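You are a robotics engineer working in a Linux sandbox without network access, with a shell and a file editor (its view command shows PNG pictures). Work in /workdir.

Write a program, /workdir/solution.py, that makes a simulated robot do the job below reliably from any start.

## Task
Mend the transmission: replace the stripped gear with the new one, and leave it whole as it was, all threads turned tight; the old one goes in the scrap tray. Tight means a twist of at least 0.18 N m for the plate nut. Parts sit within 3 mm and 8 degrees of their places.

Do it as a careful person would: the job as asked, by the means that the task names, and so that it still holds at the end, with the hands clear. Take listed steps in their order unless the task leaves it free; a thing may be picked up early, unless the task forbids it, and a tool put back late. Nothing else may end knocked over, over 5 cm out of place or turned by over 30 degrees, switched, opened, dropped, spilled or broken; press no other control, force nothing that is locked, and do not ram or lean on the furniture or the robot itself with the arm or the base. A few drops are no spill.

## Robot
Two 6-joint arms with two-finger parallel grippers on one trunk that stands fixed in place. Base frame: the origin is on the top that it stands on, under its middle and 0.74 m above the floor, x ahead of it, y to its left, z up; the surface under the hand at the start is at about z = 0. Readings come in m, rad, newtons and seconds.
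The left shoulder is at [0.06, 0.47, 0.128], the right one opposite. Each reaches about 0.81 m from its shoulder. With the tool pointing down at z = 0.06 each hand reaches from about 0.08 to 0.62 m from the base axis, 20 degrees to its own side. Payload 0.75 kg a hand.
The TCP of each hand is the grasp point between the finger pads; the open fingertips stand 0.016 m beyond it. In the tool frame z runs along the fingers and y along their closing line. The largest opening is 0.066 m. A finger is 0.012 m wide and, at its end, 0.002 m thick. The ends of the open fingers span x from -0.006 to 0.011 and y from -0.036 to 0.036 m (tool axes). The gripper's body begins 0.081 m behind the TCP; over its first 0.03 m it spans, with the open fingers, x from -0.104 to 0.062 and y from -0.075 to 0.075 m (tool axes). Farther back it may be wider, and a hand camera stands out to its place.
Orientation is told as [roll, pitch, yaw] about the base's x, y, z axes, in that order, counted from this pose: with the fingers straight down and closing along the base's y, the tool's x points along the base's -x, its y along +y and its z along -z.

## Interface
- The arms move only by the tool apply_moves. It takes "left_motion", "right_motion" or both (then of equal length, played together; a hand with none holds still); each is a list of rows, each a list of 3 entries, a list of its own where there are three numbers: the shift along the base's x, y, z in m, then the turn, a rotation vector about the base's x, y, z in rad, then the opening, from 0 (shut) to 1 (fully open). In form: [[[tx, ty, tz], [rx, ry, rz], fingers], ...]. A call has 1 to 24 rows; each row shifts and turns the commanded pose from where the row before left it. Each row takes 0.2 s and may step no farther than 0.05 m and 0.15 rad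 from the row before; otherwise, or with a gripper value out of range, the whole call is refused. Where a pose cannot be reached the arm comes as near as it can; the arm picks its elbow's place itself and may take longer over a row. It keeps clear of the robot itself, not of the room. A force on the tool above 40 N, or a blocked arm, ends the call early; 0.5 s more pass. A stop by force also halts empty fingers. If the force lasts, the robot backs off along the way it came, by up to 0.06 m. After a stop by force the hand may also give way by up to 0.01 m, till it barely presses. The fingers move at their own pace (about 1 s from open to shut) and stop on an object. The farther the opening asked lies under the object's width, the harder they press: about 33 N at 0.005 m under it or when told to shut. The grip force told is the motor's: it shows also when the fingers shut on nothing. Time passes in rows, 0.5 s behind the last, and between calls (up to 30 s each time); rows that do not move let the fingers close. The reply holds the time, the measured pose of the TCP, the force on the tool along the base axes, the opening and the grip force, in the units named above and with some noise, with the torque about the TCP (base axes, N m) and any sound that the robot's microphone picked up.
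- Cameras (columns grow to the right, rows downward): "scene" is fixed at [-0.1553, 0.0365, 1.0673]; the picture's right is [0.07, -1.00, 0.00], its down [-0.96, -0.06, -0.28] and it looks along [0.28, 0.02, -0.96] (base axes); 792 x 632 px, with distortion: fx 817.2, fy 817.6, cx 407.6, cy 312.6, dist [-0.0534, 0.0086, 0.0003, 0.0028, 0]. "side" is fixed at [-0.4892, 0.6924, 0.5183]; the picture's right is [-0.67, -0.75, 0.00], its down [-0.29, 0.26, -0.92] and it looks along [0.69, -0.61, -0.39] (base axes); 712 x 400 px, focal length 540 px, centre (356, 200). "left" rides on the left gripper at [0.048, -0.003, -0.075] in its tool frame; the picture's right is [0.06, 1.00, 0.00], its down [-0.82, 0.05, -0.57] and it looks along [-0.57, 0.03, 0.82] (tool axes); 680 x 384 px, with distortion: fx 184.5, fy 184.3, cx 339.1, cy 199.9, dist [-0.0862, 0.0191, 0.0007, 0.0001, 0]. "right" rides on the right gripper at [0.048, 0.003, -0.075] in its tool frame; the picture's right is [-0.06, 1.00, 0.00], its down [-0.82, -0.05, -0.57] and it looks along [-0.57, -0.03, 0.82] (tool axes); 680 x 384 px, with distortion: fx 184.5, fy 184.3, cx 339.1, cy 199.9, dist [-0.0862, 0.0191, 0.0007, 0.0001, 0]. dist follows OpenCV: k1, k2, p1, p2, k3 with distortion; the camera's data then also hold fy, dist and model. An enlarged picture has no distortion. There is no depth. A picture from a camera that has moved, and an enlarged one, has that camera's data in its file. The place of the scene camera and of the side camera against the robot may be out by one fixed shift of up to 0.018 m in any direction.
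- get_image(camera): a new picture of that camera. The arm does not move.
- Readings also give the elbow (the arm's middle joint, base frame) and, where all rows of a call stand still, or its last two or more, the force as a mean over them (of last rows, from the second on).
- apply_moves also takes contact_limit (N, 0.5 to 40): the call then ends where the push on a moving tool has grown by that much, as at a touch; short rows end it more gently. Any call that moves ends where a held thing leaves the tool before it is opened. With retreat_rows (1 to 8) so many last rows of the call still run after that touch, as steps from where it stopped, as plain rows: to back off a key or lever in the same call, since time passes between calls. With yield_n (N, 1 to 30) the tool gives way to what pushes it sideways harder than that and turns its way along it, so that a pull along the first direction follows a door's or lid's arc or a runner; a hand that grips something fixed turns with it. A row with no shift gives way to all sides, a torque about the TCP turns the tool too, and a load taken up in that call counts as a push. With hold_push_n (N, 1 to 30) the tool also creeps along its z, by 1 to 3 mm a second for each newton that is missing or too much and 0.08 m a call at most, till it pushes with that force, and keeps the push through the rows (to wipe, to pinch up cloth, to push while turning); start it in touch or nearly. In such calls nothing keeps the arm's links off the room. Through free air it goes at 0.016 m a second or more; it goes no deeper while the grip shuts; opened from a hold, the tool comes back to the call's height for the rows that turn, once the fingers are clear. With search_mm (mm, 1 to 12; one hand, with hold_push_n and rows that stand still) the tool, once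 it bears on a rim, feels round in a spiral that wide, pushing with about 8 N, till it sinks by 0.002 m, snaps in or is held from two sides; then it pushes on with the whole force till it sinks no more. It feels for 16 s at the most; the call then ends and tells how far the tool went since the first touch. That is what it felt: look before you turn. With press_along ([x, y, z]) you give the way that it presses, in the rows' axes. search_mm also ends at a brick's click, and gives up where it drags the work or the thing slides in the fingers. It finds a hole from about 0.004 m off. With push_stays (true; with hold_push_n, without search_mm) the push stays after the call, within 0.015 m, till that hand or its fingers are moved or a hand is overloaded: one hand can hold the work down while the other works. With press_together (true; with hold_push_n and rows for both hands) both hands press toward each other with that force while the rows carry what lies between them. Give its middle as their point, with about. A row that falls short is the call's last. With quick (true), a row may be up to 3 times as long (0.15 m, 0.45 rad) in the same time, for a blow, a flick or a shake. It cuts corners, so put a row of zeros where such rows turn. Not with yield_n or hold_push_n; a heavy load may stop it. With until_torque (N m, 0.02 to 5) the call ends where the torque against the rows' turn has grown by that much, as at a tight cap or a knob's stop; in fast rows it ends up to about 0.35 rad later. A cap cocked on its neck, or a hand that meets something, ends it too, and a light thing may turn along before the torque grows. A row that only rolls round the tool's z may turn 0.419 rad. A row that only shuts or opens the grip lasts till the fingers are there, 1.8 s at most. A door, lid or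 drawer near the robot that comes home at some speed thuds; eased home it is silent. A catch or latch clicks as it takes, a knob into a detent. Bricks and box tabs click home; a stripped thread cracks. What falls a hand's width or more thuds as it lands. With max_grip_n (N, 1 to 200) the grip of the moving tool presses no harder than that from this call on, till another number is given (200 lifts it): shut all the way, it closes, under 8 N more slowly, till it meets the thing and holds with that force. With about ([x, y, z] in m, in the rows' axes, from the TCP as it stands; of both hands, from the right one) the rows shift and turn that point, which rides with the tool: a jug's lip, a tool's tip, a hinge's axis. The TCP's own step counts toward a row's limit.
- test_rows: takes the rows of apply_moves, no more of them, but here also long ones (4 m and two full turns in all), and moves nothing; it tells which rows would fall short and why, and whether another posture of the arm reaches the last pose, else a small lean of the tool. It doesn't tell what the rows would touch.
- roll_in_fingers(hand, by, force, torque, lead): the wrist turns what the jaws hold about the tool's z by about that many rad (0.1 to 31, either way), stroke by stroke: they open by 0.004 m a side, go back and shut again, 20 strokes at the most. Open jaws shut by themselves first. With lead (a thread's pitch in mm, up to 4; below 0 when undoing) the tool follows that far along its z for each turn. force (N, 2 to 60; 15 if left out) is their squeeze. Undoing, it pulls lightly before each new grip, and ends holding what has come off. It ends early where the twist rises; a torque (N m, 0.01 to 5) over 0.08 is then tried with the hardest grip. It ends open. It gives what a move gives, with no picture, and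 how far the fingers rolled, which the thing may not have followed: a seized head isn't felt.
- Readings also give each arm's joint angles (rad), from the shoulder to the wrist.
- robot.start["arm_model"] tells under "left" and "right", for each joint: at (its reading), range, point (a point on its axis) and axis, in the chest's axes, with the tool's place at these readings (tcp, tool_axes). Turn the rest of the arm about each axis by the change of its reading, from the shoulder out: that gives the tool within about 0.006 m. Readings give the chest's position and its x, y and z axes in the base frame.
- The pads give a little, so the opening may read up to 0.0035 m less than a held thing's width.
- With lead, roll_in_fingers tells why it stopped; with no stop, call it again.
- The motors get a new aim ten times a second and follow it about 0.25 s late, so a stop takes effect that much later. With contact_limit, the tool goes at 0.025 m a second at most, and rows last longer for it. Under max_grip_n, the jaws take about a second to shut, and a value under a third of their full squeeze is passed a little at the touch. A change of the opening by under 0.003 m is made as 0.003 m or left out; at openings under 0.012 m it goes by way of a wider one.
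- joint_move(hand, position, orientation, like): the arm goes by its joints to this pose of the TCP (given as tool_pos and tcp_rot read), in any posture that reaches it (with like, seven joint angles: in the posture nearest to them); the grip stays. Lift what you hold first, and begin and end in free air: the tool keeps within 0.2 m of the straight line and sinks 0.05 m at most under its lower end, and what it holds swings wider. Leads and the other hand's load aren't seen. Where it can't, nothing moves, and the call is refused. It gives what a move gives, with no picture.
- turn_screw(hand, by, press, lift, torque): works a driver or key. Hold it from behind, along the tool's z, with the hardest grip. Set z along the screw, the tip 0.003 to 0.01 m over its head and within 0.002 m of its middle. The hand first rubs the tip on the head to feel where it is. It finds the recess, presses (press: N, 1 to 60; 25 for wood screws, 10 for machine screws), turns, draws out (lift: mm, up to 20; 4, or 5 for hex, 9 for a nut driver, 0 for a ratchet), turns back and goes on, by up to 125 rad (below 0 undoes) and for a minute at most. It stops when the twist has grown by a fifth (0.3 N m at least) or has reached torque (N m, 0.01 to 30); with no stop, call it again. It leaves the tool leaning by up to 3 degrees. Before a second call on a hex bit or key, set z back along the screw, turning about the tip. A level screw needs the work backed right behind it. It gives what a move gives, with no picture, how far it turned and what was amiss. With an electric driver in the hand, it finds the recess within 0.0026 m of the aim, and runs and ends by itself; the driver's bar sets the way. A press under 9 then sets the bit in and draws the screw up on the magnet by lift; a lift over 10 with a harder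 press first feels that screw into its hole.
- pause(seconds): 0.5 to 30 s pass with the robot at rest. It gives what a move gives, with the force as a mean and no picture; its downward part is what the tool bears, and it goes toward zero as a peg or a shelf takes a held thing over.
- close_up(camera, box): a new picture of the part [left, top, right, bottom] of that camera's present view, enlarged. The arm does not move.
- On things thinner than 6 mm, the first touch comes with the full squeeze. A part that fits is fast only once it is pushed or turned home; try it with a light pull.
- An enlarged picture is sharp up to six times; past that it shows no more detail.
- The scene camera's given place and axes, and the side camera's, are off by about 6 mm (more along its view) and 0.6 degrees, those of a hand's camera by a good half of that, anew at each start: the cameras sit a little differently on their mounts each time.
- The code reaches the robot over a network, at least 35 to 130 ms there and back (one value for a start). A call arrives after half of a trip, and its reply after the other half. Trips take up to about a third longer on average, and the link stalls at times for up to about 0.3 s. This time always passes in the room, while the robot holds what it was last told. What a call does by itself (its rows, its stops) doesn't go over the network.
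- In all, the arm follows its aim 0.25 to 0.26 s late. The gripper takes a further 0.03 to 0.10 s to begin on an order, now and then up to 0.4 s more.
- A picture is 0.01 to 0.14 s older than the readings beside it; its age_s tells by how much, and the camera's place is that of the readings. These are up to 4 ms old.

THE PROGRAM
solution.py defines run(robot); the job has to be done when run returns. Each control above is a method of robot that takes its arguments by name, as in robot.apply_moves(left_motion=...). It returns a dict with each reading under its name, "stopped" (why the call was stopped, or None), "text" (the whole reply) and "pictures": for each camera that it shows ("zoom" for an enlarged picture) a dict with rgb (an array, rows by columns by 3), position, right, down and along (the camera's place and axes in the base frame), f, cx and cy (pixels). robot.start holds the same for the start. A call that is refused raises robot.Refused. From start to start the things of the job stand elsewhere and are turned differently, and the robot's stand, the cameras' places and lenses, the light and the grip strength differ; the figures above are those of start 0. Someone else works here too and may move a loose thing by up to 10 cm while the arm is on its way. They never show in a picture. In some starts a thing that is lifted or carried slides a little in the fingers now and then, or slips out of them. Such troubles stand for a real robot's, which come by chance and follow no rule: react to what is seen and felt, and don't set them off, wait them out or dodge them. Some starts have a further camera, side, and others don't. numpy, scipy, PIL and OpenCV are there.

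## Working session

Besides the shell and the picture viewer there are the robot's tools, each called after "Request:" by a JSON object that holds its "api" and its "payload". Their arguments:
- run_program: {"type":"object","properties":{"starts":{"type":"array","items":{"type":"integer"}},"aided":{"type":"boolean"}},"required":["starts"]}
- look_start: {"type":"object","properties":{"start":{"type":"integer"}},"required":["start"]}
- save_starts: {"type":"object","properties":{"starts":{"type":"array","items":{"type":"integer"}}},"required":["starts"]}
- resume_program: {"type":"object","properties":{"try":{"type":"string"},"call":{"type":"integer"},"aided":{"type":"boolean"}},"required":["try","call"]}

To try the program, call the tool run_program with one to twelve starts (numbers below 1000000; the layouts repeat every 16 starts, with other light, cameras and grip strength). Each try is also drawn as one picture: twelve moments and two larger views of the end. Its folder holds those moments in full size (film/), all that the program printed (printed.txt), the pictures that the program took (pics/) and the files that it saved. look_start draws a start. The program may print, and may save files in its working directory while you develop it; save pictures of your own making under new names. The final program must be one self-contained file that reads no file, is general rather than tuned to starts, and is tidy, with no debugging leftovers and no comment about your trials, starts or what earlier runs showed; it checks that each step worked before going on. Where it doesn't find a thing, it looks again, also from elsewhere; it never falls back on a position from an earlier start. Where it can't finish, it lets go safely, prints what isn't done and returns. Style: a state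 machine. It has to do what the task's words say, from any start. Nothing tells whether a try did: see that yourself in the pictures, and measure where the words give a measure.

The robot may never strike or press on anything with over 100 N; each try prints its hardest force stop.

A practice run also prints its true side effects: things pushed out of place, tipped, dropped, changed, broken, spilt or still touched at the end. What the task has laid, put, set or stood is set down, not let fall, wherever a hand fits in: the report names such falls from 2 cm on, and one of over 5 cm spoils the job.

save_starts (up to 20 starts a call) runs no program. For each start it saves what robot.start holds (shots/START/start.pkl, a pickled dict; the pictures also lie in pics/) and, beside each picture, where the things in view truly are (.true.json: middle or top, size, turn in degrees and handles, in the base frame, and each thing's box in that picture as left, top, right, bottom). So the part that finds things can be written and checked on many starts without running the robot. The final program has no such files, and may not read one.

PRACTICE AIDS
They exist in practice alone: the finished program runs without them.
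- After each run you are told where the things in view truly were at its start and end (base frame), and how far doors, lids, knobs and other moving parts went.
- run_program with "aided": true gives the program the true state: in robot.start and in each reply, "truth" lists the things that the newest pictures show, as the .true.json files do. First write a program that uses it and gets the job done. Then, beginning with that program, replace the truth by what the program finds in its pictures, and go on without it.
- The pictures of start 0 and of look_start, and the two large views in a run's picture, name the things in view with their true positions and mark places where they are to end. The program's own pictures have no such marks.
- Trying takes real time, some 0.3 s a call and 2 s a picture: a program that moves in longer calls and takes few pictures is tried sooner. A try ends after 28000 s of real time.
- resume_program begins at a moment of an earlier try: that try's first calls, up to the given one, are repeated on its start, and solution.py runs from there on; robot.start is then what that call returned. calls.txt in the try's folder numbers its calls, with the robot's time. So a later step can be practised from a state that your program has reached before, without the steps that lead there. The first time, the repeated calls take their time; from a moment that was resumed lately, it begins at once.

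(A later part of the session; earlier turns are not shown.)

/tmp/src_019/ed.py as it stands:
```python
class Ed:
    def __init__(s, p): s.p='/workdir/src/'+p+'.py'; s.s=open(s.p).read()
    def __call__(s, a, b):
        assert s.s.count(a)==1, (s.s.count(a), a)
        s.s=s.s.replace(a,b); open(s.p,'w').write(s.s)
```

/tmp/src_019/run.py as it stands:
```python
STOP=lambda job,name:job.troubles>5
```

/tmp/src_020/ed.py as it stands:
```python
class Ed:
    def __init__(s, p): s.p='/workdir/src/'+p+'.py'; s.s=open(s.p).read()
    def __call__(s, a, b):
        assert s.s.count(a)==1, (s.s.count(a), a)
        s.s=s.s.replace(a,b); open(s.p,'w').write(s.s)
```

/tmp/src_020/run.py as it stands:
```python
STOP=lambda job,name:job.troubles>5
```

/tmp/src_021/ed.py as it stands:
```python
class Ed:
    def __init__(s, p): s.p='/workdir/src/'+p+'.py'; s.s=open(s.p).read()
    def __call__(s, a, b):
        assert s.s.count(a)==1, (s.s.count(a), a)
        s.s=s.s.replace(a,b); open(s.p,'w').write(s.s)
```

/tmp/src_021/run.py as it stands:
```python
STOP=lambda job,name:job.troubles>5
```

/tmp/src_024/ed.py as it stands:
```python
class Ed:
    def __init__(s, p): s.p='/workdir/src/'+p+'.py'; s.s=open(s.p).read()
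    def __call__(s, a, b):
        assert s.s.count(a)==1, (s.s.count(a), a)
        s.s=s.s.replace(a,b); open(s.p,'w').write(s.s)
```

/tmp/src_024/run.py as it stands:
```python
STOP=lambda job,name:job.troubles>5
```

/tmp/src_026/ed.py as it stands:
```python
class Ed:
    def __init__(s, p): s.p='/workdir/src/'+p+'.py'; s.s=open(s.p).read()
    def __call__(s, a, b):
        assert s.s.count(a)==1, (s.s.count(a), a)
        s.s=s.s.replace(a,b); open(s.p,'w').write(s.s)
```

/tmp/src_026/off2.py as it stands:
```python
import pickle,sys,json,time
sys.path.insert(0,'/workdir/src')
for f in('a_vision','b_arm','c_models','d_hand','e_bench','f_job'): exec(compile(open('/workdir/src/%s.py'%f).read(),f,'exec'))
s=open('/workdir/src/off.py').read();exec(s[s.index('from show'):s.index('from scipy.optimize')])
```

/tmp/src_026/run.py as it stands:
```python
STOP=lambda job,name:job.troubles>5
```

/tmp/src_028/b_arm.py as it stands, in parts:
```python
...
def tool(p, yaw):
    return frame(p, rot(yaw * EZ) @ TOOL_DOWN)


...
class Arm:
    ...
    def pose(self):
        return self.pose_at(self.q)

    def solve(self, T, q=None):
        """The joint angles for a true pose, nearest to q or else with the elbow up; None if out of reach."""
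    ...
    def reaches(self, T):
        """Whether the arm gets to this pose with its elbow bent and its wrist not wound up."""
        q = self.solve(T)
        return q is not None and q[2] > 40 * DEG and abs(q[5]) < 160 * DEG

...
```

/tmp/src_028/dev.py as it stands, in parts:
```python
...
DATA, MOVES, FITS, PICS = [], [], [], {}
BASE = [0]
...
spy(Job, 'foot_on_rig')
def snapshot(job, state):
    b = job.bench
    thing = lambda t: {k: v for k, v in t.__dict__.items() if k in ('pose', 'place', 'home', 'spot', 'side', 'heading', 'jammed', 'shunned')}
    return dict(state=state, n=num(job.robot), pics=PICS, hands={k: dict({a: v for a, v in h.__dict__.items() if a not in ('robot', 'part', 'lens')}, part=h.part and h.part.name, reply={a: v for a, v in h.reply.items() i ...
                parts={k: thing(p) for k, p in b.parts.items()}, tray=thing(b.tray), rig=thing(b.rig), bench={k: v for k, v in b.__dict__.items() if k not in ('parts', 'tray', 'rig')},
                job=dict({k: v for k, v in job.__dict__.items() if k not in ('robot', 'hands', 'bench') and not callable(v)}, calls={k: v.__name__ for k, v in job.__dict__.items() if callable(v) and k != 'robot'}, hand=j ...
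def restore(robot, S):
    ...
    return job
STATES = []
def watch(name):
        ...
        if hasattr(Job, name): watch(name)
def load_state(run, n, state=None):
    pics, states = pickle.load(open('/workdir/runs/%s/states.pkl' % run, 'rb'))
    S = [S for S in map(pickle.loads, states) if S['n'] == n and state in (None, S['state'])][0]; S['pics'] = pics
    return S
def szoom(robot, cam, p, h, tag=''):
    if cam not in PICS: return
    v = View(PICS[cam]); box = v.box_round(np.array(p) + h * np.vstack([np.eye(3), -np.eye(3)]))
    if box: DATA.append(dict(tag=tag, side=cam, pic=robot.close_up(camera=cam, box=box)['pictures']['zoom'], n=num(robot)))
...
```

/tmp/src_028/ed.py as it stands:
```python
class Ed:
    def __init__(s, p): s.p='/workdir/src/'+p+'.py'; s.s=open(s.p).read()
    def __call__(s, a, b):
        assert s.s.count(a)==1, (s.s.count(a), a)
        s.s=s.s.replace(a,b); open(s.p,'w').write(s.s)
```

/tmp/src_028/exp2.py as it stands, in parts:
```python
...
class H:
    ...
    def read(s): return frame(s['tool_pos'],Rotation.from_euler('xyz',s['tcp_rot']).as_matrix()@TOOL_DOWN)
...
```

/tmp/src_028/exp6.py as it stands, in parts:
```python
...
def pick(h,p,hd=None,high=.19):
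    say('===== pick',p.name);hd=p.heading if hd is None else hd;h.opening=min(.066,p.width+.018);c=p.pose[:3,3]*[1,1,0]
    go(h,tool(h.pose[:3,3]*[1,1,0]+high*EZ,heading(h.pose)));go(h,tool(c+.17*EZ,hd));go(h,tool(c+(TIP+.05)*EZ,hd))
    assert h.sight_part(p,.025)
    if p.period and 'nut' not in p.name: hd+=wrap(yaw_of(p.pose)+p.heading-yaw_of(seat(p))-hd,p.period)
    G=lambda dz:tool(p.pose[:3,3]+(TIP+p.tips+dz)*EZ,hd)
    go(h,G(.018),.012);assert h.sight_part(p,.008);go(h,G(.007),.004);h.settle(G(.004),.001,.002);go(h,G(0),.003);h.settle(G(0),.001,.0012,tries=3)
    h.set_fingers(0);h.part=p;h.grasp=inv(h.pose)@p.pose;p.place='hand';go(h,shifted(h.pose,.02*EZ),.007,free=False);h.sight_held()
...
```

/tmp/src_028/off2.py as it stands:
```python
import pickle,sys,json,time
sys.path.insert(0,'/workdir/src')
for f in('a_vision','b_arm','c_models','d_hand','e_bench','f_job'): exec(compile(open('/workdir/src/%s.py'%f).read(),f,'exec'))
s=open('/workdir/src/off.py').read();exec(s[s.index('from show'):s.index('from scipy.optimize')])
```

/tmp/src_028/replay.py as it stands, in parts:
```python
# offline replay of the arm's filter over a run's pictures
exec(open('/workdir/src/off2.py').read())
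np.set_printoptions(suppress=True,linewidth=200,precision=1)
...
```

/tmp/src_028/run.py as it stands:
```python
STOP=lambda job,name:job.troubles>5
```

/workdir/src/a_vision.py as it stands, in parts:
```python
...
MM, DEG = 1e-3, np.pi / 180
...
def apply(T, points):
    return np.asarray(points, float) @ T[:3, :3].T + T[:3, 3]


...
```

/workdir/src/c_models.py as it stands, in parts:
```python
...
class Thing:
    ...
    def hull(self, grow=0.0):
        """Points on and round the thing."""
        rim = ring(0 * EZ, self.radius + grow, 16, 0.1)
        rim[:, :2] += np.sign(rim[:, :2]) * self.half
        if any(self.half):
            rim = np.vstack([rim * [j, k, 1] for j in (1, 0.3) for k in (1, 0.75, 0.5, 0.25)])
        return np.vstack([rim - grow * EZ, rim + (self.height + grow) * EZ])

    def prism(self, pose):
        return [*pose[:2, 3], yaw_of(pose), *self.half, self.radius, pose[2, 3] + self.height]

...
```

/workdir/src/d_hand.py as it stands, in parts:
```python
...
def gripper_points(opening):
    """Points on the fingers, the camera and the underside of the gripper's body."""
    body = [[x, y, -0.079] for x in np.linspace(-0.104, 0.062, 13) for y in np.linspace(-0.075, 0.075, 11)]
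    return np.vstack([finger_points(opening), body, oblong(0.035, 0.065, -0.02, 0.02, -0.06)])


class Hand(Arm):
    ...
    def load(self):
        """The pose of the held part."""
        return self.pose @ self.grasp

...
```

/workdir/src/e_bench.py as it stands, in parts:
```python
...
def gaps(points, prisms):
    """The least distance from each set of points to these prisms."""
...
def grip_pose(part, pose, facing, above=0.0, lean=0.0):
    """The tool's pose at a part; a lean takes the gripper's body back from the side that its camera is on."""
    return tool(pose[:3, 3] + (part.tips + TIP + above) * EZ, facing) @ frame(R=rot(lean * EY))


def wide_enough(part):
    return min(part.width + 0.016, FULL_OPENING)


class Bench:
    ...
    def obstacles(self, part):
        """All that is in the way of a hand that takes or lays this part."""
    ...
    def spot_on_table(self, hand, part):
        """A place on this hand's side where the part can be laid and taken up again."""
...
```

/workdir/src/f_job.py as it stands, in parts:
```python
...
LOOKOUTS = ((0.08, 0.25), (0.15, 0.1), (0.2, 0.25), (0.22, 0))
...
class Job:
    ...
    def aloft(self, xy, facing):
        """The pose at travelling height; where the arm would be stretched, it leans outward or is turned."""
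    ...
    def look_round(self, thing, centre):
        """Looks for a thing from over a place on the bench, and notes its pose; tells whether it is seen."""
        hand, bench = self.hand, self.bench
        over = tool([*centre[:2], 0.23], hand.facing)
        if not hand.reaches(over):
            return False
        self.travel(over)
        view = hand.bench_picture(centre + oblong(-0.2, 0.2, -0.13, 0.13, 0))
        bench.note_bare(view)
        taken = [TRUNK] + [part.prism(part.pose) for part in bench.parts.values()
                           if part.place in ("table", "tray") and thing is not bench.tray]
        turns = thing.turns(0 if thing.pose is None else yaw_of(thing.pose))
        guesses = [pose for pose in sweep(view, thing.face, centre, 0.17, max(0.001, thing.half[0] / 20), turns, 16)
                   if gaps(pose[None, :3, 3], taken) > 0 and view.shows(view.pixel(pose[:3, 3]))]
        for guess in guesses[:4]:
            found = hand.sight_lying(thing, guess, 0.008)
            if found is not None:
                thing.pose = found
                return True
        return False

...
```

```bash
cd /workdir; cat src/replay.py | head -30; cat > /tmp/r.py <<'EOF'
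import os
os.chdir('/tmp')
exec(open('/workdir/src/off2.py').read())
s=open('/workdir/src/dev.py').read(); exec(s[s.index('def snapshot'):s.index('STATES = []')]); exec(s[s.index('def load_state'):s.index('def szoom')]); PICS={};BASE=[0]
class R: start={}
def job_at(run,pick):
    pics,states=pickle.load(open('/workdir/runs/%s/states.pkl'%run,'rb'))
    S=[S for S in map(pickle.loads,states) if pick(S)][0];S['pics']=pics
    return restore(R(),S)
EOF
cat > /tmp/r1.py <<'EOF'
exec(open('/tmp/r.py').read())
import glob
for run in sorted(os.listdir('/workdir/runs')):
    if not run.startswith(('026','028')): continue
    j=job_at(run,lambda S:S['state']=='choose')
    o=[]
    for side,h in j.hands.items():
        for x,y in list(LOOKOUTS)+([(j.bench.rig.pose[0,3]+.093,-(j.bench.rig.pose[1,3]-.062))] if side=='right' else []):
            q=h.solve(tool([x,h.outward*y,.23],h.facing)); o.append(None if q is None else int(q[2]/DEG))
    print(run,o)
EOF
python3 /tmp/r1.py
```

```text
# offline replay of the arm's filter over a run's pictures
exec(open('/workdir/src/off2.py').read())
np.set_printoptions(suppress=True,linewidth=200,precision=1)
UNIT = np.r_[[DEG] * 3, [MM] * 3]
def replay(r,verbose=False):
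    D=loadD(r); M=pickle.load(open('runs/%s/moves.pkl'%r,'rb'))
    pics,states=pickle.load(open('runs/%s/states.pkl'%r,'rb')); states=[pickle.loads(s) for s in states]
    parts=make_parts(); out=[]
    rig=[s for s in states if s['state']=='take_stock'][0]['rig']['pose']
    for side in('left','right'):
        h=Hand.__new__(Hand); d=dict(states[0]['hands'][side]); d.pop('offsets',None); h.__dict__.update(d); h.part=None
        h.passing,h.steady,h.base=np.zeros(6),np.zeros(6),np.eye(4)
        h.cov=np.diag(np.r_[PASSING, np.radians([1.2, 1, 1, 3, 3, 3, 2]), 10 * MM, 10 * MM, 1.5 * MM] ** 2)
        ev=sorted([(m['n'],0,m) for m in M if m['side']==side]+[(d['n'],1,d) for d in D if d['side']==side and d['tag'].startswith('sight_fixed') and d.get('rig') is not None],key=lambda e:e[:2])
        first=True
        for n,k,e in ev:
            if k==0:
                kept=np.exp(-np.linalg.norm(e['q']-h.q)/L-0.02); h.q=e['q']
                h.passing=kept*h.passing; h.cov[:6]*=kept; h.cov[:,:6]*=kept; h.cov[:6,:6]+=np.diag((1-kept**2)*PASSING**2)
                continue
            v=View(e['pic']); v.covered=np.unpackbits(e['covered'])[:v.covered.size].reshape(v.covered.shape); h.mount=e['mount']; h.q=e['q']
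            model=rig_model([parts[p] for p in e['fitted']]); T=h.pose
            ok=h.sight_fixed(v,model,rig,tries=0 if not first else 8,**({'guess':e['pose']} if first else {})) is not None
            first=first and not ok
            ch=np.r_[between(T,h.pose)[:3]/DEG,(h.pose-T)[:3,3]/MM]; df=(h.pose-e['after'])[:3,3]/MM
            out.append((side,n,ok,e['ok'],ch,df))
            if verbose: print(side[0],n,e['tag'][12:],ok,e['ok'],'hd %.0f z %.0f'%(heading(T)/DEG,T[2,3]/MM),'moved',ch,'vs old',df,'passing',(h.passing/DEG).round(2))
    return out
L=0.8
if __name__=='__main__': replay(sys.argv[1],True)
026_start108 [114, 84, 108, 44, 114, 84, 109, 45, 45]
026_start113 [114, 84, 108, 43, 115, 87, 111, 50, 46]
026_start117 [114, 84, 108, 43, 115, 87, 112, 52, 44]
026_start119 [114, 84, 108, 43, 114, 84, 109, 45, 42]
026_start123 [114, 84, 108, 44, 113, 82, 106, 38, 41]
026_start124 [114, 84, 108, 44, 114, 84, 109, 44, 45]
026_start125 [115, 84, 109, 44, 114, 82, 106, 39, 41]
026_start126 [115, 84, 108, 44, 113, 82, 107, 40, 44]
026_start127 [114, 84, 108, 43, 115, 85, 109, 46, 44]
026_start128 [115, 84, 109, 44, 114, 84, 110, 46, 44]
026_start129 [114, 84, 108, 44, 115, 87, 111, 51, 46]
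026_start130 [114, 84, 108, 44, 114, 83, 108, 43, 41]
028_start131 [114, 84, 108, 44, 115, 85, 109, 47, 43]
028_start132 [114, 84, 108, 44, 114, 84, 109, 45, 43]
028_start133 [114, 84, 108, 44, 115, 87, 112, 51, 44]
028_start134 [115, 84, 109, 44, 113, 82, 107, 39, 43]
028_start135 [115, 84, 108, 44, 114, 84, 109, 44, 41]
028_start136 [114, 84, 108, 43, 114, 84, 110, 46, 43]
028_start137 [114, 84, 108, 43, 114, 84, 109, 45, 39]
028_start138 [114, 84, 108, 44, 115, 85, 109, 47, 44]
028_start139 [114, 84, 108, 44, 113, 82, 106, 38, 41]
028_start140 [114, 84, 108, 44, 114, 84, 109, 44, 45]
028_start141 [115, 84, 109, 44, 114, 82, 106, 38, 41]
028_start142 [115, 84, 108, 44, 113, 83, 108, 42, 44]
```

```bash
cd /workdir; cat > /tmp/e.py <<'EOF'
exec(open('/workdir/src/ed.py').read())
rep=Ed('f_job')
rep('''        if not hand.reaches(over):
            return False
''','''        over = over if hand.reaches(over) else self.aloft(centre, hand.facing)
        if not hand.reaches(over):
            return False
''')
EOF
python3 /tmp/e.py
cat > /tmp/r2.py <<'EOF'
exec(open('/tmp/r.py').read())
for run in sorted(os.listdir('/workdir/runs')):
    if not run.startswith(('026','028')): continue
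    j=job_at(run,lambda S:S['state']=='choose'); b=j.bench
    old={p.name:p.spot for p in b.parts.values()}
    for p in b.parts.values(): p.spot=None
    ch=[]
    for part in sorted(b.fitted, key=lambda part: -part.radius - part.half[1]):
        if part.name!='old gear':
            part.spot=b.spot_on_table(j.hands[part.side],part)
            d=np.linalg.norm((part.spot[0]-old[part.name][0])[:3,3])
            if d>1e-4 or abs(part.spot[1]-old[part.name][1])>.01: ch.append((part.name,(old[part.name][0][:2,3]*1e3).round(),(part.spot[0][:2,3]*1e3).round()))
    g=[]
    for p in b.fitted:
        if p.spot:
            pr=b.obstacles(p)+[o.prism(o.spot[0]) for o in b.fitted if o.spot and o is not p]
            g.append((int(1e3*gaps(apply(p.spot[0],p.hull()),pr)),int(1e3*gaps(apply(grip_pose(p,*p.spot),gripper_points(wide_enough(p))),pr))))
    print(run,g,ch)
EOF
OMP_NUM_THREADS=1 python3 /tmp/r2.py | cut -c1-260
```

```text
026_start108 [(37, 28), (17, 22), (26, 24), (24, 25), (38, 21), (17, 19), (24, 26), (37, 24)] []
026_start113 [(34, 24), (25, 23), (27, 25), (24, 23), (28, 21), (27, 25), (24, 23), (34, 22)] []
026_start117 [(71, 25), (29, 22), (28, 17), (24, 23), (37, 18), (28, 17), (24, 23), (38, 28)] []
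026_start119 [(34, 24), (23, 23), (27, 25), (24, 23), (27, 21), (27, 25), (24, 23), (34, 22)] []
026_start123 [(72, 29), (25, 23), (25, 21), (24, 17), (26, 18), (28, 22), (24, 20), (27, 28)] []
026_start124 [(37, 28), (17, 22), (26, 24), (24, 25), (38, 21), (17, 19), (24, 26), (37, 24)] []
026_start125 [(37, 25), (27, 23), (21, 17), (24, 23), (28, 21), (22, 17), (24, 23), (37, 30)] []
026_start126 [(31, 26), (25, 27), (27, 25), (24, 23), (26, 21), (28, 22), (24, 23), (31, 27)] []
026_start127 [(72, 22), (27, 24), (27, 25), (24, 23), (27, 21), (27, 25), (24, 23), (36, 33)] []
026_start128 [(71, 25), (21, 22), (27, 25), (24, 23), (28, 21), (27, 25), (24, 23), (25, 25)] []
026_start129 [(34, 24), (26, 23), (27, 25), (24, 23), (28, 21), (27, 25), (24, 23), (34, 22)] []
026_start130 [(68, 27), (25, 19), (32, 23), (24, 17), (25, 19), (27, 21), (24, 20), (46, 32)] []
028_start131 [(33, 24), (29, 23), (37, 17), (24, 17), (27, 19), (27, 25), (24, 20), (34, 28)] []
028_start132 [(37, 25), (23, 23), (27, 25), (24, 23), (28, 21), (27, 25), (24, 23), (37, 27)] []
028_start133 [(71, 25), (29, 23), (28, 18), (24, 23), (37, 18), (28, 17), (24, 23), (38, 28)] []
028_start134 [(71, 31), (27, 23), (23, 17), (24, 23), (27, 21), (22, 17), (24, 23), (34, 25)] []
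028_start135 [(37, 28), (23, 27), (27, 25), (26, 28), (28, 19), (25, 20), (23, 18), (37, 30)] []
028_start136 [(34, 24), (26, 19), (26, 17), (24, 23), (36, 16), (29, 21), (24, 23), (34, 22)] []
028_start137 [(72, 23), (24, 23), (27, 25), (24, 23), (28, 21), (27, 25), (24, 23), (26, 27)] []
028_start138 [(23, 21), (25, 23), (27, 25), (24, 17), (28, 19), (27, 25), (24, 20), (68, 23)] []
028_start139 [(72, 30), (24, 23), (17, 19), (24, 23), (17, 23), (17, 19), (24, 23), (28, 27)] []
028_start140 [(37, 28), (17, 22), (26, 24), (24, 25), (38, 21), (17, 19), (24, 26), (37, 24)] []
028_start141 [(37, 25), (25, 28), (27, 25), (24, 17), (26, 19), (30, 23), (24, 20), (37, 29)] []
028_start142 [(24, 21), (25, 28), (27, 25), (24, 23), (26, 21), (31, 23), (24, 23), (24, 24)] []
```

```bash
cd /workdir; ./mk.sh src/run.py
```

```text
1816 solution.py
```

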